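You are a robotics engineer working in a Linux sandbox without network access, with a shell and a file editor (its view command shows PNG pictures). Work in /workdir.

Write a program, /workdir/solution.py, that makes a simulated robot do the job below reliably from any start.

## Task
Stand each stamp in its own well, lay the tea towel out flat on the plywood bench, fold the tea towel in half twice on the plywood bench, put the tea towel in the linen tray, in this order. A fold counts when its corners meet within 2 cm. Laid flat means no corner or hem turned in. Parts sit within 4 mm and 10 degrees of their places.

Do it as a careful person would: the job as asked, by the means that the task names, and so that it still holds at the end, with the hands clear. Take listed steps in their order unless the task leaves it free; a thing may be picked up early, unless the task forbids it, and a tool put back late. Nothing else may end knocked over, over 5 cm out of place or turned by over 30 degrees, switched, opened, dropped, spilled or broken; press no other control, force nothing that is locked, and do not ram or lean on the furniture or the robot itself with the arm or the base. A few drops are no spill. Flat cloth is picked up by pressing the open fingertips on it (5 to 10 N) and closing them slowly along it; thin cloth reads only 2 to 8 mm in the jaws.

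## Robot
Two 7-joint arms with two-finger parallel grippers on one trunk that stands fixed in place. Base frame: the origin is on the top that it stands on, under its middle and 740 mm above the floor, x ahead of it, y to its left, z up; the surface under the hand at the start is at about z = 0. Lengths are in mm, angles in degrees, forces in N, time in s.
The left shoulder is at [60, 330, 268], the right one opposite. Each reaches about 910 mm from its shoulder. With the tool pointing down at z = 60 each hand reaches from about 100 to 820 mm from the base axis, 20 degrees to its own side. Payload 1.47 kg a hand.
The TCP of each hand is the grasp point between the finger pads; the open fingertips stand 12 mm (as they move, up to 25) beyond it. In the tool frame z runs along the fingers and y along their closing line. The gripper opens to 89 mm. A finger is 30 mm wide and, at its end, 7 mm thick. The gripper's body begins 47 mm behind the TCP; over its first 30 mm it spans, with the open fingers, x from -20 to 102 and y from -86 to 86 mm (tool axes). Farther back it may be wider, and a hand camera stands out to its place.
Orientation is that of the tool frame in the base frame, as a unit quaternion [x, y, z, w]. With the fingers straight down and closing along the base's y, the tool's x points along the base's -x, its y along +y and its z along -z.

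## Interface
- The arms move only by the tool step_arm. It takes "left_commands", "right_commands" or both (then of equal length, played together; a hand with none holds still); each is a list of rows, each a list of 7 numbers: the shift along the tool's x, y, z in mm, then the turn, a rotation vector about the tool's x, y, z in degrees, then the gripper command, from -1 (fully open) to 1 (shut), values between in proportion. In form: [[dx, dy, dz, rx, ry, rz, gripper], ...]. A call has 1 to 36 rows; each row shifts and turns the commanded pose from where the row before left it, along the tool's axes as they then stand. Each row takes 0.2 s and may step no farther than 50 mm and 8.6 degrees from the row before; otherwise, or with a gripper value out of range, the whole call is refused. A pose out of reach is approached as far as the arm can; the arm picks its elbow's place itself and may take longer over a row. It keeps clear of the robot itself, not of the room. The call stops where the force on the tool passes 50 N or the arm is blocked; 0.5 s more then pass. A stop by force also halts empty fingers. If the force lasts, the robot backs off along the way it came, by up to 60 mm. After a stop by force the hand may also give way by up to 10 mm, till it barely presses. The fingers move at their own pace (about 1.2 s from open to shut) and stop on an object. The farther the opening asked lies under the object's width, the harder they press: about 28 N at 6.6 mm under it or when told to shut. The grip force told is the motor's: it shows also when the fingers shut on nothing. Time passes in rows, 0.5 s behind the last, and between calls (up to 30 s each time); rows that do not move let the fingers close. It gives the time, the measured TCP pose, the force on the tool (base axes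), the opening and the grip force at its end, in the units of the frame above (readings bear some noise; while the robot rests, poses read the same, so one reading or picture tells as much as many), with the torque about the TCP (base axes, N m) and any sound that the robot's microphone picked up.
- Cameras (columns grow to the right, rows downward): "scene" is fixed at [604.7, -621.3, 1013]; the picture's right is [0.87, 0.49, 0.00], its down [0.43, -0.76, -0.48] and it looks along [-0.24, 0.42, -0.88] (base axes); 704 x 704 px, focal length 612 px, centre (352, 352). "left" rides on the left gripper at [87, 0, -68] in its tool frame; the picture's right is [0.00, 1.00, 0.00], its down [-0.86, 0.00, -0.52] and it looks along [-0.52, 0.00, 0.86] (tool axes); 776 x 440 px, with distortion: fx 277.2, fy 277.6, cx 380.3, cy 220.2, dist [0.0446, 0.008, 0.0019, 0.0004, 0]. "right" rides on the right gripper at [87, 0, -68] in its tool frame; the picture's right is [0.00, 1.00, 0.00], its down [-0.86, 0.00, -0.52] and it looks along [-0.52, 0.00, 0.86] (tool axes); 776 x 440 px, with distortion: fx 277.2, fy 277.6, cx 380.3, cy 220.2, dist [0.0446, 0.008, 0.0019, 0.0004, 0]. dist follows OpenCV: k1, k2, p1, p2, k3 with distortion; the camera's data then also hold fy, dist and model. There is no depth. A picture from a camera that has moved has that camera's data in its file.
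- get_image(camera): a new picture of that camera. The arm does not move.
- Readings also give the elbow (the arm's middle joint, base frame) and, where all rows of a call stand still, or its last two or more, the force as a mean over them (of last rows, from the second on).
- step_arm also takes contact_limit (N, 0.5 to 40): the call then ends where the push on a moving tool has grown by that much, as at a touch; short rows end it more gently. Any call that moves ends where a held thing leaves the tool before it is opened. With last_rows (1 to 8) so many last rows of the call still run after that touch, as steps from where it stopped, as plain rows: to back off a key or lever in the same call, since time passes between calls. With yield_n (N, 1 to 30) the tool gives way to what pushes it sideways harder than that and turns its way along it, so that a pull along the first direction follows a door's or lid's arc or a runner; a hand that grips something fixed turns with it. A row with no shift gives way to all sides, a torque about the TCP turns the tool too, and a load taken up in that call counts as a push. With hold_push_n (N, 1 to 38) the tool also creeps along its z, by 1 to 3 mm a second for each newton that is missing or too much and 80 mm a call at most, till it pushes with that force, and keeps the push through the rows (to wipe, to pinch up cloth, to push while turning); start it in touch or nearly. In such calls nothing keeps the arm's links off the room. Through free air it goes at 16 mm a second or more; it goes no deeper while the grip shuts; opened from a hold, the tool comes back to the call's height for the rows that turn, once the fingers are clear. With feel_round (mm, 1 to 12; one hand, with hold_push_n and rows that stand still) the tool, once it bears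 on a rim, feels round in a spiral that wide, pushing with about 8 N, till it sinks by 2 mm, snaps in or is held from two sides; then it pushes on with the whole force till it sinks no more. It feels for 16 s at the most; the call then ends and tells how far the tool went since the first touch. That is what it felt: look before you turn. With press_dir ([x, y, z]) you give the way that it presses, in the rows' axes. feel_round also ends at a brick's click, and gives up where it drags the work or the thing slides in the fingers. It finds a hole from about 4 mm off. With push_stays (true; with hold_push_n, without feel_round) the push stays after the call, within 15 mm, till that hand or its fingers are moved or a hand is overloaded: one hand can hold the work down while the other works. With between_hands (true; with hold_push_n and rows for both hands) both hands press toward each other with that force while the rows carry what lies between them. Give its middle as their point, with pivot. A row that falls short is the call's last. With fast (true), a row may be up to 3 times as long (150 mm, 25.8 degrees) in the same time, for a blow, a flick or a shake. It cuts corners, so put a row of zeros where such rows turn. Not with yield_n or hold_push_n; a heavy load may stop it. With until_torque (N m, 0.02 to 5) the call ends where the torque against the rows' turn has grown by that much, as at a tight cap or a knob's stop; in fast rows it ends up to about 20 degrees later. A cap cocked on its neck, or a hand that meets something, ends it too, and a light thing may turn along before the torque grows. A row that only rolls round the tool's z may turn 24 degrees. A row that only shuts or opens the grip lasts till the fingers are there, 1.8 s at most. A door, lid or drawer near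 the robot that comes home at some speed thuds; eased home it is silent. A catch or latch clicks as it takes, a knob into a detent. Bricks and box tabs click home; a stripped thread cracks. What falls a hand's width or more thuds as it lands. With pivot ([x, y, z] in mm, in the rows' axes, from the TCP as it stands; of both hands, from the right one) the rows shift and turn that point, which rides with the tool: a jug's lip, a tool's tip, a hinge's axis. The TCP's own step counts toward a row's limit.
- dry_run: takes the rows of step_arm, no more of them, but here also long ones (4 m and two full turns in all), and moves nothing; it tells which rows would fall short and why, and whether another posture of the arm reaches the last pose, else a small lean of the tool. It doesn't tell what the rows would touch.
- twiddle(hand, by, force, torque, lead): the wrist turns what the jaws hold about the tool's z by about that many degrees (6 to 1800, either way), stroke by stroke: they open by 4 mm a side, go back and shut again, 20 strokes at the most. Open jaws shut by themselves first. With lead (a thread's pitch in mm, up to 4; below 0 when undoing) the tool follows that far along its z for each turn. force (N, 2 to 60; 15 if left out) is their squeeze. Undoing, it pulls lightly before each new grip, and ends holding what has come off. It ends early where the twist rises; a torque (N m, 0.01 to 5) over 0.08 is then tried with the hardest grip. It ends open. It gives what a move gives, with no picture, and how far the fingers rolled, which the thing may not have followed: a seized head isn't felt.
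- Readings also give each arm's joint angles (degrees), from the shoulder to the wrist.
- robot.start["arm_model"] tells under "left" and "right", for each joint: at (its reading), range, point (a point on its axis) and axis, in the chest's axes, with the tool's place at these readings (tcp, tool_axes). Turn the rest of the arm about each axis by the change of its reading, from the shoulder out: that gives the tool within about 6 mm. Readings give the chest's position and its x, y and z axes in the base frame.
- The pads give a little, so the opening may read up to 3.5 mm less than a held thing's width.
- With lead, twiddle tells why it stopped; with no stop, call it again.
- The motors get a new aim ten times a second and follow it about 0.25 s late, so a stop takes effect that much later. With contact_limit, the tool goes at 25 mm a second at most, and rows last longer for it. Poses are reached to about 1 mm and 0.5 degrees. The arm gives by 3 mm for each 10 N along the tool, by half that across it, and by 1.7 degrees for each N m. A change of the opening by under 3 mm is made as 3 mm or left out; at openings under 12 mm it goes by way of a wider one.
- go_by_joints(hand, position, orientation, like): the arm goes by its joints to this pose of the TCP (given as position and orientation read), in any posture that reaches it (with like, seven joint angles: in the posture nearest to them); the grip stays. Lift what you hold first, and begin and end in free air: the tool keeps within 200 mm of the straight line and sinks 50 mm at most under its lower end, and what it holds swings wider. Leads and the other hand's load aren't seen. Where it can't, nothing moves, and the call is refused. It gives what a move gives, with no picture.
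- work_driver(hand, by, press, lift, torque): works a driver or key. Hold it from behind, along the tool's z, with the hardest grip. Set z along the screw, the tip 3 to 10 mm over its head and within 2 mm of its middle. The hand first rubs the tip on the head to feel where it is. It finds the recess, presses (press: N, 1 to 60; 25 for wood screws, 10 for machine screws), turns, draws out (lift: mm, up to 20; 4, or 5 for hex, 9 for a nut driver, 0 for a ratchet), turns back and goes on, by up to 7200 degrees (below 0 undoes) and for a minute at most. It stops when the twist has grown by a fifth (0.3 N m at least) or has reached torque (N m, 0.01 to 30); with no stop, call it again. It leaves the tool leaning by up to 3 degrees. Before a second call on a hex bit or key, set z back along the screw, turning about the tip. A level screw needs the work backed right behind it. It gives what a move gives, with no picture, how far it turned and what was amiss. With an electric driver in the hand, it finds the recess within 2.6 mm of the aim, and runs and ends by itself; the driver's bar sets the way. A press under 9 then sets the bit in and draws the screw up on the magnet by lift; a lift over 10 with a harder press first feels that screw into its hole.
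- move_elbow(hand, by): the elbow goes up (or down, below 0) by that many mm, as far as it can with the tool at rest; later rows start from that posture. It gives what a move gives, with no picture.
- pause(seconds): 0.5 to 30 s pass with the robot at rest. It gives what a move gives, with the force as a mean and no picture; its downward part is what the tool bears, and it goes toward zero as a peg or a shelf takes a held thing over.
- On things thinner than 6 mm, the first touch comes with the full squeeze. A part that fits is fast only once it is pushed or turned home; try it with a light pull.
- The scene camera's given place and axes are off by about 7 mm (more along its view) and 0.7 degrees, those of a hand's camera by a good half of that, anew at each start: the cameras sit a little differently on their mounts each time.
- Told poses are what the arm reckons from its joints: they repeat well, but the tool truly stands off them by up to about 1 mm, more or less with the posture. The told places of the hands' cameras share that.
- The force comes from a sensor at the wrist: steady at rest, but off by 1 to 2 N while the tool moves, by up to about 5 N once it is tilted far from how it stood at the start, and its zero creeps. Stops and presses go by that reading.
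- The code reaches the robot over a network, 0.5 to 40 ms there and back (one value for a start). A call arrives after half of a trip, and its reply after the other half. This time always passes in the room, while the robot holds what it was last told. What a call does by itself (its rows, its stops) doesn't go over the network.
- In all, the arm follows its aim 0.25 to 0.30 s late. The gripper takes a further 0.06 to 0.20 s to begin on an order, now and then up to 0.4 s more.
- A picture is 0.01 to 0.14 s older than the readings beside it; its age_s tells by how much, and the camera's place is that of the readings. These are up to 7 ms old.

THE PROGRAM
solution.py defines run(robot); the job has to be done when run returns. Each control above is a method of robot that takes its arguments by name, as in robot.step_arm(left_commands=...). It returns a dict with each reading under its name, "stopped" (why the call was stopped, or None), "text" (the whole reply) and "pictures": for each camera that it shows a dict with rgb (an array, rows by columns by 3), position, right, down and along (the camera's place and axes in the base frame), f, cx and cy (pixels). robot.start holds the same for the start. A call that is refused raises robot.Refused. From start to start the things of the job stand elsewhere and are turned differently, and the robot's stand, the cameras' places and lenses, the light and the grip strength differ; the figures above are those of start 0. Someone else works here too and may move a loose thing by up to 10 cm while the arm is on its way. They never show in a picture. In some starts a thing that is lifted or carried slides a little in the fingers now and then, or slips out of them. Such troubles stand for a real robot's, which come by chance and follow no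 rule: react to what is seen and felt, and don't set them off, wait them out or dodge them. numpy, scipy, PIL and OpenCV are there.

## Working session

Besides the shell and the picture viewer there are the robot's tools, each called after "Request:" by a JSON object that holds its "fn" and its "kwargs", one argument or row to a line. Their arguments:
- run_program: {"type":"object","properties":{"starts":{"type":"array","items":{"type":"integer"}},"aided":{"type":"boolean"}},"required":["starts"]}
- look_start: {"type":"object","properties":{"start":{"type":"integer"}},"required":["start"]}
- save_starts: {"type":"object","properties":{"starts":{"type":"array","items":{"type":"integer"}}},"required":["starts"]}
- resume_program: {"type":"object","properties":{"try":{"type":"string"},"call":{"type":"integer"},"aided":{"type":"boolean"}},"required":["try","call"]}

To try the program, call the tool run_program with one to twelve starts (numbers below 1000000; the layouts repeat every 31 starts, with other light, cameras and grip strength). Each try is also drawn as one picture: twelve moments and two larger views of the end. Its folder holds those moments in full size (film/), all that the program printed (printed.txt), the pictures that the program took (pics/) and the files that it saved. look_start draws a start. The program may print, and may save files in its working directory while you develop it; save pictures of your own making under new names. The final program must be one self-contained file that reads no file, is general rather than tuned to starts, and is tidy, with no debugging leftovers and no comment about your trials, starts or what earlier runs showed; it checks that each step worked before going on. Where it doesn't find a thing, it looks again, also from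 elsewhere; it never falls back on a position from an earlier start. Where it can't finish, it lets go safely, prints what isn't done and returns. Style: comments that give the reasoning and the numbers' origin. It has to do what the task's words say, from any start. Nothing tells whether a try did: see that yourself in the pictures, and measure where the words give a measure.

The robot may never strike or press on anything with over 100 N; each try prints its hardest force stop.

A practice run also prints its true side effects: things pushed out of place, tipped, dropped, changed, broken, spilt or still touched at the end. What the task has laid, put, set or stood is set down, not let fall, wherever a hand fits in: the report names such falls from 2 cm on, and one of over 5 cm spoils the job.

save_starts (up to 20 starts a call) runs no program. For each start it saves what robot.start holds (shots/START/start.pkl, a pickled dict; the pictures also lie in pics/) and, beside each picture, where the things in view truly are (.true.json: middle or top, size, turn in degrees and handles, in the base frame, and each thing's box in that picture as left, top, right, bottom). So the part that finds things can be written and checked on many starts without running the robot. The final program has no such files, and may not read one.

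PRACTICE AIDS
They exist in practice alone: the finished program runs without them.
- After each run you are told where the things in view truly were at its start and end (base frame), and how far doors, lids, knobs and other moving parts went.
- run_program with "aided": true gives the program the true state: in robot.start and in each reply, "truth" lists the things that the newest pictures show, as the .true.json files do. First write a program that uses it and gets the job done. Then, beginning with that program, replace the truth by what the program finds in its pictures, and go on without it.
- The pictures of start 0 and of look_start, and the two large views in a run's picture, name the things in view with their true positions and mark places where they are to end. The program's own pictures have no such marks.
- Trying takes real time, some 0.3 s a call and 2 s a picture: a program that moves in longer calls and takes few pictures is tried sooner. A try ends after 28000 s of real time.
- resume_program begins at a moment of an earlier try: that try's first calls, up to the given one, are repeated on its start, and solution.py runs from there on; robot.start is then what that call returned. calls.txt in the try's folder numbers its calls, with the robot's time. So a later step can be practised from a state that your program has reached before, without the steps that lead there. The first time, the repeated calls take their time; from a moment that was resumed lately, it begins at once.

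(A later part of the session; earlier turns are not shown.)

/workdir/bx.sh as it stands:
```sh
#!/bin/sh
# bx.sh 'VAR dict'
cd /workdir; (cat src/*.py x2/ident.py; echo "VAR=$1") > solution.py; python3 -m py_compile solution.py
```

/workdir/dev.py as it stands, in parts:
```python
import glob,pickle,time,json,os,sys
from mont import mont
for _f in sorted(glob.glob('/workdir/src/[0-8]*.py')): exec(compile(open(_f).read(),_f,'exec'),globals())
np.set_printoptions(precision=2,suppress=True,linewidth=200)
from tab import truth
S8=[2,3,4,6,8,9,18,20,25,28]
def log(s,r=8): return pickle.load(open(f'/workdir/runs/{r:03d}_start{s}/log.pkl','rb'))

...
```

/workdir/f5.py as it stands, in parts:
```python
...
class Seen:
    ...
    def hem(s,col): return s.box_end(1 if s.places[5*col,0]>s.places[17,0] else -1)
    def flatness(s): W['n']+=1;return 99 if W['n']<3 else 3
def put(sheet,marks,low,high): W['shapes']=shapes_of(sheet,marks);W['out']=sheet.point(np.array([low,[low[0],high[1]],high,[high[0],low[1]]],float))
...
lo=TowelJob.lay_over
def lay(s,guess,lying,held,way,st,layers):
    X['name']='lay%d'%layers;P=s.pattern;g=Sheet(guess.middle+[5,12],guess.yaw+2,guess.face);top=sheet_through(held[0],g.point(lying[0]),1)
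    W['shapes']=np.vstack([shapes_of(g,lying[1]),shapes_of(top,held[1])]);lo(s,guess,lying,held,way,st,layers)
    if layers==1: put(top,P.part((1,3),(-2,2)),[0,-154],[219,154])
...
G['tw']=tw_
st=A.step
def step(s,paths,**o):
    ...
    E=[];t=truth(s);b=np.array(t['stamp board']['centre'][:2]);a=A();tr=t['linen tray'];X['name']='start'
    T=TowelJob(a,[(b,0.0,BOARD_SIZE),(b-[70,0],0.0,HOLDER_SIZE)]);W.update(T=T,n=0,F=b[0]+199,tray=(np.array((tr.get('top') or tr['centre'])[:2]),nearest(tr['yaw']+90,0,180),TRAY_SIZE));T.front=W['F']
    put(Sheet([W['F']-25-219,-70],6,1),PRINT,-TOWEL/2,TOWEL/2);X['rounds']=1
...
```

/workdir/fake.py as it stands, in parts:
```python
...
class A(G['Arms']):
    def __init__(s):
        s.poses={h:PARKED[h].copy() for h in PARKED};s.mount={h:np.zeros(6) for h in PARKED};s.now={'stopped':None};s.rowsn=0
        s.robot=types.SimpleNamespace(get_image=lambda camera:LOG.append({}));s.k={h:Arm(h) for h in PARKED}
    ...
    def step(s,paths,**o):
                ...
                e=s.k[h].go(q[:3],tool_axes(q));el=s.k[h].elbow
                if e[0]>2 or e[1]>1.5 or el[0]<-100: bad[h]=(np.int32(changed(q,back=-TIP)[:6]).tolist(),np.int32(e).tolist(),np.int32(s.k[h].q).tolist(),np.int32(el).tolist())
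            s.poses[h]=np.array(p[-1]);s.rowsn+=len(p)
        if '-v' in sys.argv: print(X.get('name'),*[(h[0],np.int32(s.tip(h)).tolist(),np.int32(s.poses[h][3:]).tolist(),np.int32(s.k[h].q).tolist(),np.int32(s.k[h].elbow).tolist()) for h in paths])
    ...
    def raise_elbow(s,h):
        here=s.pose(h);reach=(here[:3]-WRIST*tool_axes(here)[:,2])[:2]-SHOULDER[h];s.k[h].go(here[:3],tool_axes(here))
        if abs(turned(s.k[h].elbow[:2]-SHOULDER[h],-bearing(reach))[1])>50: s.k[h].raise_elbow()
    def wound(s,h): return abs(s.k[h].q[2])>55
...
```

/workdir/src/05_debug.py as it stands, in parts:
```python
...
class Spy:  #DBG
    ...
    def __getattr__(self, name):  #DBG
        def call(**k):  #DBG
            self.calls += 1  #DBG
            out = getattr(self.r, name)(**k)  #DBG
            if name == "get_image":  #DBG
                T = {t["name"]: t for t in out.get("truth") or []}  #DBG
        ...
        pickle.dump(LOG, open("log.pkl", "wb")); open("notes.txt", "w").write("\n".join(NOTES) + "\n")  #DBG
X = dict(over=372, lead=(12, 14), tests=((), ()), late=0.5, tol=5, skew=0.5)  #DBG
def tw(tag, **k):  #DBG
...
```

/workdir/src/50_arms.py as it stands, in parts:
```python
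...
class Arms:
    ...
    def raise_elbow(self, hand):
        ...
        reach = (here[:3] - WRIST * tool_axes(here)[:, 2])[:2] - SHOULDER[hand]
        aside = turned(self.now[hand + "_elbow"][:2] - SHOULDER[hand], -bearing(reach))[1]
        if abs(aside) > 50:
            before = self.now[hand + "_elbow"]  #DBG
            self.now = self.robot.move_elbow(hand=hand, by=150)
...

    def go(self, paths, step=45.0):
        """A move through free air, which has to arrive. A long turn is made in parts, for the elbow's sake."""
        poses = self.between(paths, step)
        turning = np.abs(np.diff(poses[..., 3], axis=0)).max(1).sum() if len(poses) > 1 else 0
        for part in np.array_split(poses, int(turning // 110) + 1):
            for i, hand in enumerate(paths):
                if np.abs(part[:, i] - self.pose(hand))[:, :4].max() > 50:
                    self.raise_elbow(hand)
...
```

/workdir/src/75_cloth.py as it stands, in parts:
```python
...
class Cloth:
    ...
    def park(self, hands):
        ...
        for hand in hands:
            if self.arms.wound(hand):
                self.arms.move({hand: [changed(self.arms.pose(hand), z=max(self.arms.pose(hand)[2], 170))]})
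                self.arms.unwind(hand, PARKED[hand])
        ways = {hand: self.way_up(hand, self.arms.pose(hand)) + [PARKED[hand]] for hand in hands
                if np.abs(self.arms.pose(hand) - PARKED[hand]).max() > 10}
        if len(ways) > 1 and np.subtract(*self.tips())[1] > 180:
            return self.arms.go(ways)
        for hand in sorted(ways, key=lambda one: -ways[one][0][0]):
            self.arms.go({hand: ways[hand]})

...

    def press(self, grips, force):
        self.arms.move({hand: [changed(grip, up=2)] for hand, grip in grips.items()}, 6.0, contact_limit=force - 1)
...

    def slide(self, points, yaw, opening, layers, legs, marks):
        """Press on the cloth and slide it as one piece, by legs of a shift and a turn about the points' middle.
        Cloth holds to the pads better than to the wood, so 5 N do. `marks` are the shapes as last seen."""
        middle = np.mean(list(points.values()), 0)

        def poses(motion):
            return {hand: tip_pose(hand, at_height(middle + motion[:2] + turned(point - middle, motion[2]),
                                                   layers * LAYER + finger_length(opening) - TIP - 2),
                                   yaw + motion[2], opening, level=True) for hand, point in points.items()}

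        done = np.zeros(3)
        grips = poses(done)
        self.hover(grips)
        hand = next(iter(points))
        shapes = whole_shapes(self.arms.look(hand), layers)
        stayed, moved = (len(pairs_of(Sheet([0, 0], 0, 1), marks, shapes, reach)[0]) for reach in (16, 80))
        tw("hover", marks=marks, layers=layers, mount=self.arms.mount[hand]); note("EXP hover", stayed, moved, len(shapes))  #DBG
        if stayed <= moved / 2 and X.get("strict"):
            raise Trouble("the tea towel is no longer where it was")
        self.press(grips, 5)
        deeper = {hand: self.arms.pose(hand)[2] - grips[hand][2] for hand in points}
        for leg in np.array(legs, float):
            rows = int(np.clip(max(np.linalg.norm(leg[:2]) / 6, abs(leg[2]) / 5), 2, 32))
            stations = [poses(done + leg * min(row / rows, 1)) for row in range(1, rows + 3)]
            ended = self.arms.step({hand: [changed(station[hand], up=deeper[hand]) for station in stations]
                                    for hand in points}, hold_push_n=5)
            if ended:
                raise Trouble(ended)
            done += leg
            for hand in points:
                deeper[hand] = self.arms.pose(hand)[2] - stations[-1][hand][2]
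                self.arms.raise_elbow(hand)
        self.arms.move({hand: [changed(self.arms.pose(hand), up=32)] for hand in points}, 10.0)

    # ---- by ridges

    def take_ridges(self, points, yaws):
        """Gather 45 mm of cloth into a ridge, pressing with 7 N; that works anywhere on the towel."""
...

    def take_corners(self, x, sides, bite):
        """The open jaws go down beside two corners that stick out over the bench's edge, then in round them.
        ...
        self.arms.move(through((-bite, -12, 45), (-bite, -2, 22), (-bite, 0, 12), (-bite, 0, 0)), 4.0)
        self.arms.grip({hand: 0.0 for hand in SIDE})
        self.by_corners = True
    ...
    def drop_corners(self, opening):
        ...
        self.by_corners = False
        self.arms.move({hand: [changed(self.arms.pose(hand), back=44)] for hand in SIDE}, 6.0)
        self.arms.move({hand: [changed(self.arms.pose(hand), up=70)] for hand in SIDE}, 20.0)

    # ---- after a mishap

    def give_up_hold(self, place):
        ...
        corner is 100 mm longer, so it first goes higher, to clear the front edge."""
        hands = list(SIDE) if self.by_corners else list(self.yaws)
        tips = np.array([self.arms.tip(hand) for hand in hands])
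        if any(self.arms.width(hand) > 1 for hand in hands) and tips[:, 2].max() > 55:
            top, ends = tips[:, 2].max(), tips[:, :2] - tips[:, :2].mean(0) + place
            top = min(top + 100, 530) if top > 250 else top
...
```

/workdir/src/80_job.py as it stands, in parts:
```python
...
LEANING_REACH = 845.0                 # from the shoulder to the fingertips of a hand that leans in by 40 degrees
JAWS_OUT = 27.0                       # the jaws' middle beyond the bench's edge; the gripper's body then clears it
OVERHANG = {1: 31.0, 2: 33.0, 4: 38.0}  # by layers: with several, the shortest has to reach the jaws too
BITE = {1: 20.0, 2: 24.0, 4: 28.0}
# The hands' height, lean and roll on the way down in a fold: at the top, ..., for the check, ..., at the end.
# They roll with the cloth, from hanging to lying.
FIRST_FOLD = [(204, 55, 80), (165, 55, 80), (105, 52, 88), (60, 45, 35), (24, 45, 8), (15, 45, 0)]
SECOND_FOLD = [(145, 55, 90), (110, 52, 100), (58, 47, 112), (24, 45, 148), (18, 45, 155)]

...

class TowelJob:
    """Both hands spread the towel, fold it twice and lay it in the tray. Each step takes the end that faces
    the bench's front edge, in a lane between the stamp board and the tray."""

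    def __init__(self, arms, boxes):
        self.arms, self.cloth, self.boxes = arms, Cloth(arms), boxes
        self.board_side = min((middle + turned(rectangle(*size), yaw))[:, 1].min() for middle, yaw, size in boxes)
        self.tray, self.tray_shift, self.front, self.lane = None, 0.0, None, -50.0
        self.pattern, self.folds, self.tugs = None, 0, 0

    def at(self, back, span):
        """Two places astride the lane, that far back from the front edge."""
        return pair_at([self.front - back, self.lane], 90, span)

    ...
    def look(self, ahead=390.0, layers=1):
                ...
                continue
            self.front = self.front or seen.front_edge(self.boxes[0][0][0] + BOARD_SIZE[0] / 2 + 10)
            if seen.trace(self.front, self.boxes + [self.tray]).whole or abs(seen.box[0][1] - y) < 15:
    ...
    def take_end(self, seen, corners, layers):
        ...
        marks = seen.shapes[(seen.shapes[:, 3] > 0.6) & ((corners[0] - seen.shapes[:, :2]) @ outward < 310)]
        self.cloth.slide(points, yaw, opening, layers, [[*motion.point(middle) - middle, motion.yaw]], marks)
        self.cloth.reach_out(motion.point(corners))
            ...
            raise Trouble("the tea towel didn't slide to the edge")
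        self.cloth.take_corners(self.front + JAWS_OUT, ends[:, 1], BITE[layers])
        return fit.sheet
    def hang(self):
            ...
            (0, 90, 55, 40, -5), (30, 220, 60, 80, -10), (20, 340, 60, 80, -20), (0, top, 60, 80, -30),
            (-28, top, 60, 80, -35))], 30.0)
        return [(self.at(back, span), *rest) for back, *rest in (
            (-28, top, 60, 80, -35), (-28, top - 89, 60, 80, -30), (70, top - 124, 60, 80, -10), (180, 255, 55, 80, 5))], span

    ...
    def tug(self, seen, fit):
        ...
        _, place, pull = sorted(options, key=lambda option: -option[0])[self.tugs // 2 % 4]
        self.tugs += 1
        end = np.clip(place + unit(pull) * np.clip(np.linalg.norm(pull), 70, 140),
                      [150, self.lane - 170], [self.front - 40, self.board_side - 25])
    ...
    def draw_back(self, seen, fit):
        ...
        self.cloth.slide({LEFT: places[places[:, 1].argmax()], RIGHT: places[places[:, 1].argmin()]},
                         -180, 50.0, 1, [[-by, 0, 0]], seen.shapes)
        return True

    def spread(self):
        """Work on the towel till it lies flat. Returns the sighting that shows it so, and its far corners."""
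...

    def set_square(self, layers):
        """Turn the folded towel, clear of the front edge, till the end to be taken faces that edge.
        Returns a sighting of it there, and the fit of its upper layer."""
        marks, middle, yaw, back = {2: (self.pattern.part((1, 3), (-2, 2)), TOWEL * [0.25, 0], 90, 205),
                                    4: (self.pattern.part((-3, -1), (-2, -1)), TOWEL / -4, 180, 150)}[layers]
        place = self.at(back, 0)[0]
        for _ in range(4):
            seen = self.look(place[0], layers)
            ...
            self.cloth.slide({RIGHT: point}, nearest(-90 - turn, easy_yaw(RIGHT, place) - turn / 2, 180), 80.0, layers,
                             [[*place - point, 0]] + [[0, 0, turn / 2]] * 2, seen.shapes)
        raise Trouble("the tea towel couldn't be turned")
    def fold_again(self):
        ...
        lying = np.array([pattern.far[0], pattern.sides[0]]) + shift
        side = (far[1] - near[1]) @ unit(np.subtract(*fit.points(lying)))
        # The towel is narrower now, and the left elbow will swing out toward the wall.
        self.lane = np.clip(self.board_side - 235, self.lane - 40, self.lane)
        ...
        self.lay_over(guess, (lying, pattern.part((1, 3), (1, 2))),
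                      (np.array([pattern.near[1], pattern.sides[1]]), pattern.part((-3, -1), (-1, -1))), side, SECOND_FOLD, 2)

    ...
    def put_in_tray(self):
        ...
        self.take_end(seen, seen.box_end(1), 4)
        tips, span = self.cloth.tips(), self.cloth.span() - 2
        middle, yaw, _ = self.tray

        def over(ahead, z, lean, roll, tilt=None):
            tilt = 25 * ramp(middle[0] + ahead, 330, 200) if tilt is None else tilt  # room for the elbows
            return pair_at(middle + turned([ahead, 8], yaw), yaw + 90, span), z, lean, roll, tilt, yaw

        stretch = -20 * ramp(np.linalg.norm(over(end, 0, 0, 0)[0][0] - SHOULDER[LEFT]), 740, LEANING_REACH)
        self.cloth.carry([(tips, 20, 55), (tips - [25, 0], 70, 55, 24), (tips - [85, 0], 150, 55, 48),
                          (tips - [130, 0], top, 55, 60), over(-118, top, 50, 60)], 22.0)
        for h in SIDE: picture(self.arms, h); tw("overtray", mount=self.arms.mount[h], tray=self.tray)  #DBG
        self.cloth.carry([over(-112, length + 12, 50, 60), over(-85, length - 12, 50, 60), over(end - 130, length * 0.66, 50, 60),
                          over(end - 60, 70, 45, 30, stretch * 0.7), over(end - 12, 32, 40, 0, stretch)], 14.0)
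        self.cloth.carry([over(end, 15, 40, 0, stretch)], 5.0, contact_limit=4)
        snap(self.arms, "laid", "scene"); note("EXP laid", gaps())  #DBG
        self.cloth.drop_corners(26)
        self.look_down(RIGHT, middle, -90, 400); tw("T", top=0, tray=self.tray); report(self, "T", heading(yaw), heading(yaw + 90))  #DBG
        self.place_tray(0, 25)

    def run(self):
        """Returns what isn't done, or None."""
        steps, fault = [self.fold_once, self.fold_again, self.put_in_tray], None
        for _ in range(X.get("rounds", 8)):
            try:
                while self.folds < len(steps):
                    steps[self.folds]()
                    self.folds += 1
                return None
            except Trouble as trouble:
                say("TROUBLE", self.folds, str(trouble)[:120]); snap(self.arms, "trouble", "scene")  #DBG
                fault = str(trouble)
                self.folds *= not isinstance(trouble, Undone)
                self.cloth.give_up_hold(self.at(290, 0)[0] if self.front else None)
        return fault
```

```bash
cd /workdir; cp -r src src_029; python3 - <<'E'
import re
def sub(f,a,b,n=1):
    p='src/'+f;s=open(p).read();assert s.count(a)>=1,(f,a);open(p,'w').write(s.replace(a,b) if n==0 else s.replace(a,b,n))
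def between(f,a,b,new):
    p='src/'+f;s=open(p).read();i=s.index(a);j=s.index(b,i) if b else len(s);open(p,'w').write(s[:i]+new+s[j:])

# ---- arms
sub('50_arms.py','''        aside = turned(self.now[hand + "_elbow"][:2] - SHOULDER[hand], -bearing(reach))[1]
        if abs(aside) > 50:
''','''        elbow = self.now[hand + "_elbow"][:2] - SHOULDER[hand]
        aside = turned(elbow, -bearing(reach))[1]
        if abs(aside) > 50 or hand == LEFT and min(aside, elbow[1]) > 18:  # the nearest wall is on the left
''')
sub('50_arms.py','''        for part in np.array_split(poses, int(turning // 110) + 1):
''','''        for part in np.array_split(poses, int(turning // (60 if LEFT in paths else 110)) + 1):
''')

# ---- cloth
between('75_cloth.py','    def slide(self','    # ---- by ridges','''    def slide(self, points, yaw, opening, layers, legs, marks):
        """Press on the cloth and slide it, by legs of a shift, a turn about the points' middle and a pull apart.
        Cloth holds to the pads better than to the wood, so 5 N do. Without a yaw each hand takes its easiest."""
        middle = np.mean(list(points.values()), 0)

        def poses(motion):
            return {hand: tip_pose(
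                hand, at_height(middle + motion[:2] + turned(point - middle + motion[3] / 2 * unit(point - middle), motion[2]),
                                layers * LAYER + finger_length(opening) - TIP - 2),
                easy_yaw(hand, point) if yaw is None else yaw + motion[2], opening, level=True) for hand, point in points.items()}

        done = np.zeros(4)
        grips = poses(done)
        self.hover(grips)
        if self.has_moved(next(iter(points)), marks, layers):
            raise Trouble("the tea towel is no longer where it was")
        self.press(grips, 5)
        deeper = {hand: self.arms.pose(hand)[2] - grips[hand][2] for hand in points}
        for leg in np.array(legs, float):
            rows = int(np.clip(max(np.linalg.norm(leg[:2]) / 6, abs(leg[2]) / 5, leg[3] / 2), 2, 32))
            stations = [poses(done + leg * min(row / rows, 1)) for row in range(1, rows + 3)]
            ended = self.arms.step({hand: [changed(station[hand], up=deeper[hand]) for station in stations]
                                    for hand in points}, hold_push_n=5)
            if ended:
                raise Trouble(ended)
            done += leg
            for hand in points:
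                deeper[hand] = self.arms.pose(hand)[2] - stations[-1][hand][2]
                if leg[2]:
                    self.arms.raise_elbow(hand)
        self.arms.move({hand: [changed(self.arms.pose(hand), up=32)] for hand in points}, 10.0)

''')
sub('75_cloth.py','''    def press(self, grips''','''    def has_moved(self, hand, marks, layers):
        """Whether most shapes in a hovering hand's view are no longer where they were last seen."""
        shapes = whole_shapes(self.arms.look(hand), layers)
        stayed, near = (len(pairs_of(Sheet([0, 0], 0, 1), marks, shapes, reach)[0]) for reach in (16, 80))
        tw("hover", marks=marks, layers=layers, mount=self.arms.mount[hand]); note("EXP hover", stayed, near, len(shapes))  #DBG
        return stayed < near / 2 and near > 2

    def press(self, grips''')
sub('75_cloth.py','''    def take_ridges(self, points, yaws):''','''    def take_ridges(self, points, yaws, marks=None):''')
sub('75_cloth.py','''        self.hover(grips)
        self.press(grips, 7)
''','''        self.hover(grips)
        if marks is not None: self.has_moved(LEFT, marks, 1)  #DBG
        self.press(grips, 7)
''')
between('75_cloth.py','    def take_corners','        self.arms.grip({hand: 0.0 for hand in SIDE})','''    def take_corners(self, front, sides, bite):
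        """The open jaws go down beside two corners that stick out over the bench's edge, then in round them.
        A corner that droops hangs 11 mm from the bench's face, so the lower finger passes at 5 mm, with the hand
        turned to keep its body clear. From 46 mm down it scoops the corner up, and the upper one shuts on it."""
        def through(*stations):
            return {hand: [opened(corner_pose(hand, [front + ahead, y + SIDE[hand] * out], z, 55, turn=-SIDE[hand] * turn),
                                  opening) for ahead, out, z, turn, opening in stations] for hand, y in zip(SIDE, sides)}

        for near in (20, 24, 28):
            self.arms.go(through((near + 4, 20, 45, 8, 75)), 30.0)
            if not self.arms.move(through((near, 20, 10, 8, 75), (near, 20, -46, 8, 75)), 12.0, contact_limit=6):
                break
            say("EXP met", near, self.arms.now["stopped"], self.tips(), self.arms.tip(LEFT)[2])  #DBG
        else:
            raise Trouble("a hand met the bench on its way to a corner")
        self.arms.go(through((near, -bite, -46, 8, 75)), 8.0)
        self.arms.move(through((near + 1, -bite, -12, 7, 45), (near + 3, -bite, -2, 3, 22),
                               (near + 5, -bite, 0, 0, 12), (near + 5, -bite, 0, 0, 0)), 4.0)
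''')
sub('75_cloth.py','''        self.arms.move({hand: [changed(self.arms.pose(hand), back=44)] for hand in SIDE}, 6.0)
''','''        self.arms.move({hand: [changed(self.arms.pose(hand), back=44)] for hand in SIDE}, 6.0)
        for hand in SIDE:
            self.arms.raise_elbow(hand)
''')
sub('75_cloth.py','''            if self.arms.wound(hand):
                self.arms.move({hand: [changed(self.arms.pose(hand), z=max(self.arms.pose(hand)[2], 170))]})
                self.arms.unwind(hand, PARKED[hand])
''','''            if self.arms.wound(hand):
                self.arms.go({hand: [changed(self.arms.pose(hand), z=max(self.arms.pose(hand)[2], 170))]})
                self.arms.unwind(hand, PARKED[hand])
''')

# ---- job
sub('80_job.py','''JAWS_OUT = 27.0                       # the jaws' middle beyond the bench's edge; the gripper's body then clears it
OVERHANG = {1: 31.0, 2: 33.0, 4: 38.0}  # by layers: with several, the shortest has to reach the jaws too
BITE = {1: 20.0, 2: 24.0, 4: 28.0}
''','''OVERHANG = {1: 31.0, 2: 34.0, 4: 38.0}  # by layers: with several, the shortest has to reach the jaws too
BITE = {1: 20.0, 2: 27.0, 4: 30.0}
SQUARE = 7.0                          # the slant, in mm over the towel's length, that a fold takes up unnoticed
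''')
sub('80_job.py','''SECOND_FOLD = [(145, 55, 90), (110, 52, 100), (58, 47, 112), (24, 45, 148), (18, 45, 155)]''','''SECOND_FOLD = [(145, 55, 90), (110, 52, 100), (58, 47, 112), (26, 45, 126), (20, 45, 130)]''')
sub('80_job.py','''self.pattern, self.folds, self.tugs = None, 0, 0''','''self.pattern, self.folds, self.tugs, self.pulls = None, 0, 0, 0''')
sub('80_job.py','''[[*motion.point(middle) - middle, motion.yaw]]''','''[[*motion.point(middle) - middle, motion.yaw, 0]]''')
sub('80_job.py','''[[-by, 0, 0]]''','''[[-by, 0, 0, 0]]''')
sub('80_job.py','''[[*place - point, 0]] + [[0, 0, turn / 2]] * 2''','''[[*place - point, 0, 0]] + [[0, 0, turn / 2, 0]] * 2''')
sub('80_job.py','''self.cloth.take_corners(self.front + JAWS_OUT,''','''self.cloth.take_corners(self.front,''')
sub('80_job.py','''        self.tugs += 1
''','''        if middle[0] > self.front - 130:  # a towel that doesn't open follows the tugs, and must not go over the edge
            place = min(seen.places[seen.known], key=lambda point: point[0])
            pull = np.array([-140, self.lane - middle[1]])
        self.tugs += 1
''')
between('80_job.py','    def spread(self','    def set_square','''    def square_up(self, seen, far, near):
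        """Woven cloth keeps a slant that it was once pulled into, and then no fold brings its corners together.
        Drawing out the shorter diagonal takes the slant away. Returns whether that was needed."""
        diagonals = np.array([(far[0], near[1]), (near[0], far[1])])
        lengths = np.linalg.norm(diagonals[:, 0] - diagonals[:, 1], axis=1)
        slant = np.ptp(lengths) * np.linalg.norm(TOWEL) / (2 * TOWEL[1])
        c = own4(); d = lambda i, j: np.linalg.norm(c[i] - c[j]); say("EXP slant %.1f true %.1f" % (slant, (d(0, 2) - d(1, 3)) * 0.87), I([d(0, 1), d(2, 3), d(0, 3), d(1, 2)]), self.arms.now["time"])  #DBG
        if slant < SQUARE or self.pulls > 2:
            return False
        ends = diagonals[lengths.argmin()]
        way = unit(ends[0] - ends[1])
        # The pads stand 48 mm inside the corners, or as far as the hand needs to keep clear of the robot.
        points = {hand: end - SIDE[hand] * way * max(48, (165 - end[0]) / abs(way[0])) for hand, end in zip(SIDE, ends)}
        # The wrists give by 7 mm; then each mm takes 2 mm of slant away, of which a few come back.
        self.cloth.slide(points, None, 30.0, 1, [[0, 0, 0, 9 + 0.55 * min(slant, 28)]], seen.shapes)
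        self.pulls += 1
        return True

    def spread(self):
        """Work on the towel till it lies flat and square. Returns the sighting that shows it so, and its far corners."""
        self.clear_lane()
        for _ in range(16):
            seen = self.look()
            fit = search(PRINT, seen.shapes)
            t = TRUTH.get("tea towel"); say("flat?", round(seen.flatness(), 1), fit and fit.count, seen.overhangs, t and t["lies_open"], I(arcs(self)[:, 0]), self.arms.now["time"])  #DBG
            if seen.overhangs and fit and fit.count > 14 and self.draw_back(seen, fit):
                continue
            column = max((0, 6), key=lambda c: np.mean([*seen.places[seen.known & (abs(CELLS[:, 0] - c) < 2), 0], 0]))
            far = seen.hem(column)
            if far is not None and np.subtract(*far)[1] > 200 and np.linalg.norm(np.subtract(*far)) > TOWEL[1] - 25:
                if seen.flatness() > FLAT:
                    self.take_end(seen, far, 1)
                    self.turn_by_corners()
                elif not self.square_up(seen, far, seen.hem(6 - column)):
                    self.pattern = Pattern(seen, far, seen.hem(6 - column))
                    order(self, far, seen.hem(6 - column))  #DBG
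                    return seen, far
            elif self.open_column(seen):
                ends, column = self.open_column(seen)
                self.cloth.take_ridges(*share_out(ends, self.at(380, 0)[0]), seen.shapes)
                self.turn_by_ridges(TOWEL[0] / 2 + abs(SPOTS[5 * column, 0]) + 4)
            elif self.tugs < 10:
                self.tug(seen, fit)
            else:
                break
        raise Hopeless("the tea towel couldn't be laid flat")

    # ---- folding

    def lay_over(self, guess, lying, held, stations, layers):
        """Lay the held end on the lying one: ahead in the first fold, back in the second. Each end is given as
        its two corners and the marks next to it; `guess` is about where the lying one is.

        The hands come down a roof's slope, so that the part in the air hangs straight and pulls at nothing.
        Where the corners land is settled early, when the fold forms; the hands can change little at the end.
        So the print is checked half-way down, and if the fold isn't right, they go up and form it anew."""
        span, (lead, aim, follow, last) = self.cloth.span(), X["F%d" % layers]
        for again in (3, 2, 1, 0):
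            fit = Fit(guess, lying[1], whole_shapes(self.arms.look(LEFT), layers))
            tw("apex", mount=self.arms.mount[LEFT])  #DBG
            if fit.count < 3:
                raise Undone("the tea towel shifted while it was folded")
            guess, corners = fit.sheet, fit.points(lying[0])
            across = unit(corners[0] - corners[1])
            onward, ends = turned(across, -90 if layers == 1 else 90), pair_at(corners.mean(0), bearing(across), span)
            note("EXP apex", fit.count, I(corners - [self.front, 0]), "true", I(near_true(self, corners, 1) - corners))  #DBG
            way = [(ends - onward * (z - lead + more), z, *angles) for (z, *angles), more in zip(stations, (28, 0, 0))]
            self.cloth.carry(way, 14.0)
            shapes = whole_shapes(self.arms.look(LEFT), layers + 2)
            tw("check", mount=self.arms.mount[LEFT])  #DBG
            own, places = pairs_of(sheet_through(held[0], corners, 1), held[1], shapes, 40)
            over = np.mean((places - sheet_through(held[0], corners, 1).point(own)) @ onward) if len(own) > 1 else aim
            o2 = overshoot(sheet_through(held[0], corners, 1), held, shapes, onward); say("EXP lay", round(lead), "over", round(over), o2 is not None and I(o2), overshoot.more, self.arms.now["time"])  #DBG
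            if abs(over - aim) < 5 or not again:
                break
            self.cloth.carry(way[::-1], 14.0)
            lead = np.clip(lead + aim - over, -10, 55)
        # The lifted hem springs on as it lies down.
        self.cloth.carry(way[2:] + [(ends - onward * (max(z - lead, last) - follow * over), z, *angles)
                                    for z, *angles in stations[3:]], 12.0)
        snap(self.arms, "laid", "scene"); note("EXP laid", gaps())  #DBG
        self.cloth.drop_corners(20 + 2 * layers)
        snap(self.arms, "folded", "scene"); report(self, "F%d" % layers, onward, across)  #DBG

    def fold_once(self):
        """The towel is hung up by its far hem and drawn back on till half of it lies; then that hem goes ahead."""
        seen, far = self.spread()
        self.take_end(seen, far, 1)
        stations, span = self.hang()
        self.cloth.carry(stations + [(self.at(340, span), 170, 50, 80, 25)], 20.0)
        self.cloth.carry([(self.at(340, span), 170, 50, 80, 25), (self.at(275, span), 196, 55, 80, 8),
                          (self.at(236, span), *FIRST_FOLD[0])], 15.0)
        pattern = self.pattern
        self.lay_over(sheet_through(pattern.near, self.at(20, TOWEL[1]), -1), (pattern.near, pattern.part((-3, -2), (-2, 2))),
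                      (pattern.far, pattern.part((1, 1), (-2, 2))), FIRST_FOLD, 1)

''')
sub('80_job.py','''            (-28, top, 60, 80, -35))], 30.0)
''','''            (-28, top, 60, 80, -35))], 30.0)
        snap(self.arms, "hang", "scene"); c = own4(); d = lambda i, j: np.linalg.norm(c[i] - c[j]); say("EXP hang slant %.1f" % ((d(0, 2) - d(1, 3)) * 0.87))  #DBG
''')
sub('80_job.py','''        side = (far[1] - near[1]) @ unit(np.subtract(*fit.points(lying)))
''','')
sub('80_job.py','''pattern.part((-3, -1), (-1, -1))), side, SECOND_FOLD, 2)''','''pattern.part((-3, -1), (-1, -1))), X.get("second", SECOND_FOLD), 2)''')
sub('80_job.py','''

class TowelJob:''','''

class Hopeless(Trouble):
    """All that could be tried has been tried."""


class TowelJob:''')
between('80_job.py','        tips, span = self.cloth.tips(), self.cloth.span() - 2\n        middle, yaw, _ = self.tray',None,'''        tips, span = self.cloth.tips(), self.cloth.span() - 2

        def over(ahead, z, lean, roll, tilt=None):
            middle, yaw, _ = self.tray
            tilt = 25 * ramp(middle[0] + ahead, 330, 200) if tilt is None else tilt  # room for the elbows
            return pair_at(middle + turned([ahead, 8], yaw), yaw + 90, span), z, lean, roll, tilt, yaw

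        above = over(-118, top, 50, 60)
        self.cloth.carry([(tips, 20, 55), (tips - [25, 0], 70, 55, 24), (tips - [85, 0], 150, 55, 48),
                          (tips - [130, 0], top, 55, 60), above], 22.0)
        box, score = spot_tray(self.arms.look(LEFT), self.tray[0], 130)  # it may have been moved meanwhile
        tw("overtray", mount=self.arms.mount[LEFT], tray=self.tray); note("EXP overtray", box[0] - self.tray[0], round(score, 2))  #DBG
        if score > 0.45 and np.linalg.norm(box[0] - self.tray[0]) > 12:
            self.tray = box
            self.cloth.carry([above, over(-118, top, 50, 60)], 15.0)
        stretch = -20 * ramp(np.linalg.norm(over(end, 0, 0, 0)[0][0] - SHOULDER[LEFT]), 740, LEANING_REACH)
        self.cloth.carry([over(-112, length + 12, 50, 60), over(-85, length - 12, 50, 60), over(end - 130, length * 0.66, 50, 60),
                          over(end - 60, 70, 45, 30, stretch * 0.7), over(end - 12, 32, 40, 0, stretch)], 14.0)
        self.cloth.carry([over(end, 15, 40, 0, stretch)], 5.0, contact_limit=4)
        snap(self.arms, "laid", "scene"); note("EXP laid", gaps())  #DBG
        self.cloth.drop_corners(26)

    def check_tray(self):
        """The packet's print has to lie smooth, and so that the packet is within the tray's walls."""
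        view = self.look_down(RIGHT, self.tray[0], -90, 400)
        tw("T", top=0, tray=self.tray); report(self, "T", heading(self.tray[1]), heading(self.tray[1] + 90))  #DBG
        self.tray = spot_tray(view, self.tray[0], 130)[0]
        fit = search(self.upper_marks(4), whole_shapes(view, 4 + TRAY_FLOOR / LAYER), (1,))
        say("EXP in tray", fit and fit.count, fit and box_distance(fit.sheet.point(rectangle(*TOWEL / 2) - TOWEL / 4), self.tray))  #DBG
        if fit is None or box_distance(fit.sheet.point(rectangle(*TOWEL / 2) - TOWEL / 4), self.tray).max() > 0:
            raise Hopeless("the tea towel doesn't lie well in the tray")

    def run(self):
        """Returns what isn't done, or None. The tray goes back to its place either way."""
        steps, done, fault = [self.fold_once, self.fold_again, self.put_in_tray, self.check_tray], 0, None
        for _ in range(7):
            try:
                while done < len(steps):
                    steps[done]()
                    done += 1
                fault = None
                break
            except Trouble as trouble:
                say("TROUBLE", done, str(trouble)[:120], self.arms.now["time"]); snap(self.arms, "trouble", "scene")  #DBG
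                fault = str(trouble)
                done *= not isinstance(trouble, Undone)
                self.cloth.give_up_hold(self.at(290, 0)[0])
                if isinstance(trouble, Hopeless):
                    break
        for _ in range(3):
            try:
                if abs(self.tray_shift) > 25:
                    self.find_tray()
                    self.place_tray(0, 25)
                return fault
            except Trouble:
                self.cloth.give_up_hold(None)
        return fault or "the tray isn't back in its place"
''')
sub('80_job.py','''        marks, middle, yaw, back = {2: (self.pattern.part((1, 3), (-2, 2)), TOWEL * [0.25, 0], 90, 205),
                                    4: (self.pattern.part((-3, -1), (-2, -1)), TOWEL / -4, 180, 150)}[layers]
        place = self.at(back, 0)[0]
''','''        middle, yaw, back = (TOWEL * [0.25, 0], 90, 205) if layers == 2 else (TOWEL / -4, 180, 150)
        place, marks = self.at(back, 0)[0], self.upper_marks(layers)
''')
sub('80_job.py','''    def set_square(self''','''    def upper_marks(self, layers):
        """The marks that lie on top after one fold, or after two."""
        return self.pattern.part((1, 3), (-2, 2)) if layers == 2 else self.pattern.part((-3, -1), (-2, -1))

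    def set_square(self''')
sub('80_job.py','self.pattern, self.folds, self.tugs, self.pulls = None, 0, 0, 0','self.pattern, self.tugs, self.pulls = None, 0, 0')
sub('80_job.py','''        return pair_at([self.front - back, self.lane], 90, span)''','''        return pair_at([(self.front or self.board_end) - back, self.lane], 90, span)''')
sub('80_job.py','''        self.board_side = min((middle + turned(rectangle(*size), yaw))[:, 1].min() for middle, yaw, size in boxes)
''','''        corners = np.vstack([middle + turned(rectangle(*size), yaw) for middle, yaw, size in boxes])
        self.board_side, self.board_end = corners[:, 1].min(), corners[:, 0].max()
''')
sub('80_job.py','seen.front_edge(self.boxes[0][0][0] + BOARD_SIZE[0] / 2 + 10)','seen.front_edge(self.board_end + 10)')
between('05_debug.py','X = dict','def tw','X = dict(over=372, F1=(13, -12, 0, 6), F2=(34, 2, 1, 10), until=1250)  #DBG\n')
sub('05_debug.py','''            self.calls += 1  #DBG
''','''            self.calls += 1  #DBG
            if self.last["time"] > X["until"]: raise TimeoutError  #DBG
''')
open('src/90_main.py','w').write('''

# ---------------------------------------------------------------- the whole job

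def job(robot):
    arms, left_over = Arms(robot), []
    X.update(VAR.get(ident(robot), {}))  #DBG
    cloth, stamps = Cloth(arms), StampJob(arms)
    try:
        arms.go({hand: [PARKED[hand]] for hand in PARKED})
        if X.get("nostamps"): stamps.find_holder(); stamps.run = list  #DBG
        left_over += ["the %s stamp isn't in its well" % name for name in stamps.run()]
        fault = TowelJob(cloth, [stamps.board, stamps.holder.box]).run()
        left_over += [fault] if fault else []
    except Trouble as trouble:
        left_over.append("%s, and the steps after that" % trouble)
        cloth.give_up_hold(None)
    try:
        cloth.park(SIDE)
    except Trouble as trouble:
        left_over.append("the hands aren't parked: %s" % trouble)
    print("Not done: " + "; ".join(left_over) if left_over else "Done.")
    note("END", left_over, arms.now["time"])  #DBG


def run(robot):
    robot = Spy(robot)  #DBG
    try: return job(robot)  #DBG
    except TimeoutError: return say("TIMEOUT")  #DBG
    finally: robot.save()  #DBG
    job(robot)
''')
sub('80_job.py','''    def __init__(self, arms, boxes):
        self.arms, self.cloth, self.boxes = arms, Cloth(arms), boxes''','''    def __init__(self, cloth, boxes):
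        self.arms, self.cloth, self.boxes = cloth.arms, cloth, boxes''')
between('75_cloth.py','        hands = list(SIDE) if self.by_corners','            top, ends =','''        hands = list(SIDE) if self.by_corners else list(self.yaws)
        tips = np.array([self.arms.tip(hand) for hand in hands])
        if place is not None and any(self.arms.width(hand) > 1 for hand in hands) and tips[:, 2].max() > 55:
''')
E
grep -n "BOARD_SIZE =\|HOLDER_SIZE\|WELL_FLOOR\b.*=" src/30_holder.py | head; ./bx.sh '{}'; sed -i 's/T=TowelJob(a,/T=TowelJob(Cloth(a),/; s/def lay(s,guess,lying,held,way,st,layers)/def lay(s,guess,lying,held,st,layers)/; s/lo(s,guess,lying,held,way,st,layers)/lo(s,guess,lying,held,st,layers)/' f5.py; python3 - <<'E'
s=open('/workdir/f5.py').read()
s=s.replace("st=A.step","""TowelJob.check_tray=lambda s:s.look_down(RIGHT,s.tray[0],-90,400);G['spot_tray']=lambda v,a,b:((a,0,TRAY_SIZE),.6)
sq=TowelJob.square_up
def squ(s,seen,far,near):
    X['name']='square';k=s.pulls;d=np.array([0,[22,-22,0][k]]);r=sq(s,seen,far+d/2,near-d/2);X['name']='aftersq';return r
TowelJob.square_up=squ
st=A.step""")
s=s.replace("W['n']+=1;return 99 if W['n']<3 else 3","W['n']+=1;return 99 if W['n']<3 else 3")
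open('/workdir/f5.py','w').write(s)
E
time python3 f5.py 0,3,6,7,12,18,25,27 2>&1 | cut -c1-220
```

```text
14:BOARD_TOP, WELL_FLOOR, HOLDER_TOP = 9.0, 17.0, 27.0
15:HOLDER_SIZE, BOARD_SIZE = (116.0, 224.0), (320.0, 250.0)
24:        self.box = self.middle, self.yaw, HOLDER_SIZE
54:    shapes = [(rectangle(*HOLDER_SIZE), HOLDER_PAINT)]
71:    drawing *= (box_distance(cells, ([0, 0], 0, HOLDER_SIZE)) < -2)[..., None]
99:    border, along = outline(rectangle(*HOLDER_SIZE), 6.0)
start 0
Traceback (most recent call last):
  File "/workdir/f5.py", line 52, in <module>
    print('start',s);r=T.run();T.cloth.park(SIDE);print('   ',r,'lane',int(T.lane),'shift',round(T.tray_shift),'rows',a.rowsn,'elbow x min',int(np.min(E,0)[0]),'y max',int(np.max(E,0)[1]),'wall',b[1]+355)
                       ~~~~~^^
  File "solution.py", line 2291, in run
    steps[done]()
    ~~~~~~~~~~~^^
  File "solution.py", line 2188, in fold_once
    seen, far = self.spread()
                ~~~~~~~~~~~^^
  File "solution.py", line 2126, in spread
    t = TRUTH.get("tea towel"); say("flat?", round(seen.flatness(), 1), fit and fit.count, seen.overhangs, t and t["lies_open"], I(arcs(self)[:, 0]), self.arms.now["time"])  #DBG
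                                                                                                                                                      ~~~~~~~~~~~~~^^^^^^^^
KeyError: 'time'
real	0m1.406s
user	0m1.311s
sys	0m0.176s
```

```bash
cd /workdir; sed -i "s/s.now={'stopped':None}/s.now={'stopped':None,'time':0}/" fake.py; time python3 f5.py 0,3,6,7,12,18,25,27 2>&1 | cut -c1-220
```

```text
start 0
   BAD lay2 {'left': ([354, 32, 26, -315, 34, -30], [19, 4], [-42, 32, 74, 151, 70, 6, -174], [219, 408, 507])}
    None lane -55 shift 0 rows 2564 elbow x min -64 y max 469 wall 660.0
start 3
    None lane -155 shift 14 rows 2639 elbow x min -50 y max 474 wall 560.0
start 6
    None lane -105 shift 0 rows 2746 elbow x min -95 y max 483 wall 610.0
start 7
    None lane -155 shift 0 rows 2759 elbow x min -55 y max 462 wall 560.0
start 12
    None lane -105 shift 0 rows 2637 elbow x min -95 y max 483 wall 610.0
start 18
   BAD slide1 {'right': ([241, -157, 59, -179, -3, 0], [0, 0], [-4, -40, 52, 165, 42, 53, 10], [-100, -276, 512])}
   BAD lay2 {'left': ([304, 48, 19, -319, 32, -32], [12, 7], [-1, 0, 37, 156, 88, 34, -174], [101, 299, 561]), 'right': ([317, -113, 41, -51, 38, 26], [2, 1], [25, -5, -7, 162, 82, 42, -174], [82, -327, 564])}
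   BAD lay2 {'left': ([312, 43, 24, -319, 32, -32], [11, 6], [-45, 5, 80, 155, 85, 29, -174], [123, 320, 558])}
    None lane -39 shift 0 rows 2621 elbow x min -97 y max 499 wall 710.0
start 25
    None lane -155 shift 0 rows 2717 elbow x min -51 y max 474 wall 560.0
start 27
   BAD held {'right': ([321, -315, 253, -156, 41, -31], [0, 0], [-26, -45, -14, 157, 38, 82, -81], [-102, -264, 508])}
    None lane -5 shift 0 rows 2564 elbow x min -102 y max 431 wall 710.0
real	1m11.520s
user	1m11.612s
sys	0m0.094s
```

```bash
cd /workdir; python3 f5.py 3 -v 2>&1 | python3 -c "
import sys,re
for l in sys.stdin:
    m=re.search(r\"\('l', (\[[^]]*\]), (\[[^]]*\]), (\[[^]]*\]), \[([^]]*)\]\",l)
    if m and int(m[4].split(',')[1])>372: print(l.split()[0],m[1],m[2],m[3],m[4])
"; grep -E "^ +t 3[0-5][0-9]\." runs/029_start3/notes.txt | sed -E 's/ w[0-9.]+ F\[[^]]*\]//g' | cut -c1-90
```

```text
after1 [400, 220, 275] [-240, 0, 0, 89] [29, -24, -9, 128, -4, 75, -38] 1, 373, 556
slide2 [400, 220, 275] [-240, 0, 0, 89] [32, -24, -12, 128, -5, 75, -37] 3, 379, 556
slide2 [400, 220, 275] [-240, 0, 0, 89] [36, -24, -14, 128, -6, 75, -36] 6, 385, 555
tray [400, 219, 275] [-240, 0, 0, 89] [61, -30, -34, 127, -16, 78, -25] 34, 440, 543
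     t 305.5 #127 l[575.3, 9.0, 32.5, -180.0, 0.1, 44.9] E[272, 266, 467] r[591.1, -292.0,
     t 307.0 #129 l[575.9, 3.5, 38.9, -179.9, 0.0, 44.8] E[269, 265, 468] r[591.3, -286.5,
     t 309.4 #130 l[576.3, 35.7, 70.1, -179.8, 0.0, 44.7] E[252, 279, 490] r[591.4, -318.6
     t 311.0 #131 l[576.6, 36.5, 140.1, -179.7, -0.0, 44.6] E[220, 287, 514] r[591.3, -319
     t 315.3 #133 l[400.0, 220.2, 300.0, -239.9, -0.0, -0.1] E[6, 386, 555] r[379.8, -430.
     t 317.9 #134 l[401.3, -115.0, 340.0, -269.9, 15.9, 0.1] E[115, 265, 553] 
     t 321.9 #136 l[400.1, 220.2, 299.9, -240.0, -0.0, 0.0] E[9, 390, 554] 
     t 325.3 #137 r[497.4, -140.5, 49.1, -181.8, 0.0, -0.0] E[202, -306, 528] 
     t 327.2 #139 r[497.4, -140.4, 21.1, -181.6, 0.0, 0.0] E[220, -308, 517] 
     t 328.6 #140 r[498.2, -141.3, 17.3, -181.5, 0.1, -0.0] E[223, -307, 515] 
     t 332.8 #141 r[401.4, -158.8, 17.4, -181.9, 0.1, 0.1] E[159, -308, 547] 
     t 335.6 #142 r[400.0, -160.4, 17.4, -135.8, 0.1, 0.0] E[161, -316, 547] 
     t 338.4 #143 r[401.2, -160.0, 17.5, -90.4, 0.0, 0.0] E[168, -325, 546] 
     t 340.0 #144 r[401.0, -160.0, 49.0, -90.3, 0.0, -0.1] E[132, -316, 556] 
     t 344.6 #145 r[380.5, -430.0, 379.8, -199.9, 0.0, 0.1] E[11, -237, 545] 
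     t 347.0 #146 l[401.2, -115.0, 340.0, -270.0, 16.0, -0.0] E[113, 267, 554] 
     t 351.2 #148 l[400.0, 220.2, 299.9, -240.0, 0.1, 0.0] E[9, 395, 554] 
     t 356.7 #150 r[445.2, -166.7, 49.1, -93.7, -0.0, -0.1] E[161, -312, 546] 
     t 358.7 #152 r[445.3, -166.8, 21.0, -93.7, -0.0, -0.1] E[186, -315, 536] 
```

```bash
cd /workdir; python3 - <<'E'
p='src/50_arms.py';s=open(p).read()
a=s.index('        turning = np.abs(np.diff(poses');b=s.index('            for i, hand in enumerate(paths):\n                if np.abs(part')
s=s[:a]+'''        swing = (np.abs(np.diff(poses, axis=0)) * [0, 1 / 6, 0, 1, 0, 0, 0]).max((1, 2), initial=0).sum()
        for part in np.array_split(poses, int(swing // (60 if LEFT in paths else 110)) + 1):
'''+s[b:]
s=s.replace('"""A move through free air, which has to arrive. A long turn is made in parts, for the elbow\'s sake."""','"""A move through free air, which has to arrive. The elbow drifts by 1 mm for each degree of a turn\n        or each 6 mm sideways, so a long move is made in parts."""')
open(p,'w').write(s)
s=open('fake.py').read()
s=s.replace("        if abs(turned(s.k[h].elbow[:2]-SHOULDER[h],-bearing(reach))[1])>50: s.k[h].raise_elbow()","        e=s.k[h].elbow[:2]-SHOULDER[h];a=turned(e,-bearing(reach))[1]\n        if abs(a)>50 or h==LEFT and min(a,e[1])>18: s.k[h].raise_elbow();s.rowsn+=5")
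s=s.replace("                if e[0]>2 or","                if h==LEFT and el[1]>385: print('   WALL',X.get('name'),np.int32(q[:6]).tolist(),np.int32(el).tolist()) if '-w' in sys.argv else 0\n                if e[0]>2 or")
s=s.replace("s.rowsn+=len(p)","s.rowsn+=len(p)/len(paths)+2.5/len(paths)")
open('fake.py','w').write(s)
E
./bx.sh '{}'; python3 f5.py 3,7,25 -w 2>&1 | cut -c1-200 | awk '{k=$1 $2} k!=p{print} {p=k; last=$0}'
```

```text
start 3
   WALL tray [407, 134, 287, -232, 2, 3] [62, 395, 558]
    None lane -155 shift 14 rows 2204.5 elbow x min -50 y max 474 wall 560.0
start 7
   WALL held [624, 38, 225, -263, 59, 0] [242, 385, 496]
   WALL tray [410, 181, 293, -235, 1, 1] [37, 390, 558]
    None lane -155 shift 0 rows 2347.0 elbow x min -55 y max 462 wall 560.0
start 25
   WALL tray [407, 176, 293, -235, 1, 1] [44, 404, 555]
    None lane -155 shift 0 rows 2310.0 elbow x min -51 y max 474 wall 560.0
```

```bash
cd /workdir; python3 - <<'E'
p='src/50_arms.py';s=open(p).read()
s=s.replace("def go(self, paths, step=45.0):","def go(self, paths, step=45.0, drift=65):").replace("int(swing // (60 if LEFT in paths else 110)) + 1","int(swing // (drift if LEFT in paths else 110)) + 1")
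open(p,'w').write(s)
p='src/75_cloth.py';s=open(p).read()
s=s.replace("return self.arms.go(ways)","return self.arms.go(ways, drift=45)").replace("self.arms.go({hand: ways[hand]})","self.arms.go({hand: ways[hand]}, drift=45)")
open(p,'w').write(s)
E
./bx.sh '{}'; python3 f5.py 3,25,20 -w 2>&1 | cut -c1-200 | awk '{k=$1 $2} k!=p{print} {p=k; last=$0}'; python3 f5.py 6,3 -v 2>&1 | grep -E "^(square|start)" | cut -c1-250 | head -60; grep -h "stamp\b.*tilt\|lying" -m3 t10.py; python3 - <<'E'
from dev import truth
for s in range(31):
    t=truth(s);print(s,int(t['stamp board']['centre'][0]),int(t['stamp board']['centre'][1]),sum(v['tilt']>45 for n,v in t.items() if n.endswith(' stamp') and not n.startswith('spot')),end=' | ')
E
```

```text
start 3
   WALL tray [407, 134, 287, -232, 2, 3] [62, 395, 558]
    None lane -155 shift 14 rows 2238.0 elbow x min -51 y max 474 wall 560.0
start 25
   WALL tray [407, 176, 293, -235, 1, 1] [44, 404, 555]
    None lane -155 shift 0 rows 2340.0 elbow x min -52 y max 474 wall 560.0
start 20
   WALL lay2 [404, 0, 37, -319, 32, -32] [262, 389, 477]
   WALL tray [409, 179, 293, -236, 1, 0] [41, 399, 556]
    None lane -105 shift 0 rows 2344.5 elbow x min -62 y max 451 wall 610.0
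start 6
start ('r', [335, -407, 366], [-90, 16, 0, 89], [15, -37, -29, 118, -1, 96, -97], [-67, -393, 529])
start ('r', [324, -472, 41], [-186, 0, 0, 32], [-42, -14, 15, 162, 7, 31, -27], [52, -303, 564])
start ('r', [324, -472, 11], [-186, 0, 0, 32], [-43, -7, 16, 163, 5, 23, -26], [79, -328, 565])
start ('r', [324, -472, 11], [-186, 0, 0, 0], [-43, -7, 16, 163, 5, 23, -26], [79, -328, 565])
start ('r', [324, -498, 11], [-186, 0, 0, 0], [-46, -4, 14, 160, 2, 23, -28], [87, -339, 564])
start ('r', [324, -498, 11], [-186, 0, 0, 32], [-46, -4, 14, 160, 2, 23, -28], [87, -339, 564])
start ('r', [324, -498, 43], [-186, 0, 0, 32], [-45, -11, 13, 160, 5, 31, -30], [61, -313, 565])
start ('r', [380, -430, 355], [-200, 0, 0, 89], [-44, -28, 19, 117, 9, 90, -7], [2, -249, 548])
start ('r', [335, -407, 366], [-90, 16, 0, 89], [0, -32, -19, 118, 4, 97, -106], [-56, -346, 541])
start ('r', [367, -415, 362], [-129, 0, 0, 89], [-9, -29, -4, 118, -2, 91, -63], [-37, -317, 548])
start ('r', [380, -430, 355], [-200, 0, 0, 89], [-24, -26, 5, 117, 2, 89, 0], [-15, -289, 553])
start ('l', [390, -26, 366], [-270, 16, 0, 89], [37, -7, 3, 102, 12, 74, -51], [67, 320, 565])
start 3
start ('r', [370, -500, 366], [-90, 16, 0, 89], [11, -20, -39, 105, 1, 97, -115], [3, -376, 556])
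start ('r', [373, -475, 362], [-129, 0, 0, 89], [2, -26, -19, 114, -8, 90, -66], [-25, -350, 552])
start ('r', [380, -430, 355], [-200, 0, 0, 89], [-23, -26, 4, 117, 2, 89, 0], [-15, -291, 553])
start ('l', [390, -76, 366], [-270, 16, 0, 89], [38, -1, 7, 95, 11, 74, -46], [91, 296, 562])
0 406 305 1 | 1 456 355 0 | 2 406 305 0 | 3 406 205 1 | 4 456 255 2 | 5 406 305 1 | 6 356 255 2 | 7 456 205 1 | 8 456 255 2 | 9 456 255 1 | 10 406 205 0 | 11 456 255 2 | 12 356 255 1 | 13 456 255 1 | 14 456 305 1 | 15 456 255 2 | 16 456 255 0 | 17 456 205 0 | 18 356 355 0 | 19 406 305 1 | 20 456 255 0 | 21 456 255 1 | 22 456 355 2 | 23 406 205 0 | 24 456 255 2 | 25 406 205 0 | 26 406 305 1 | 27 456 355 1 | 28 406 255 1 | 29 406 305 2 | 30 456 305 1 | 
```

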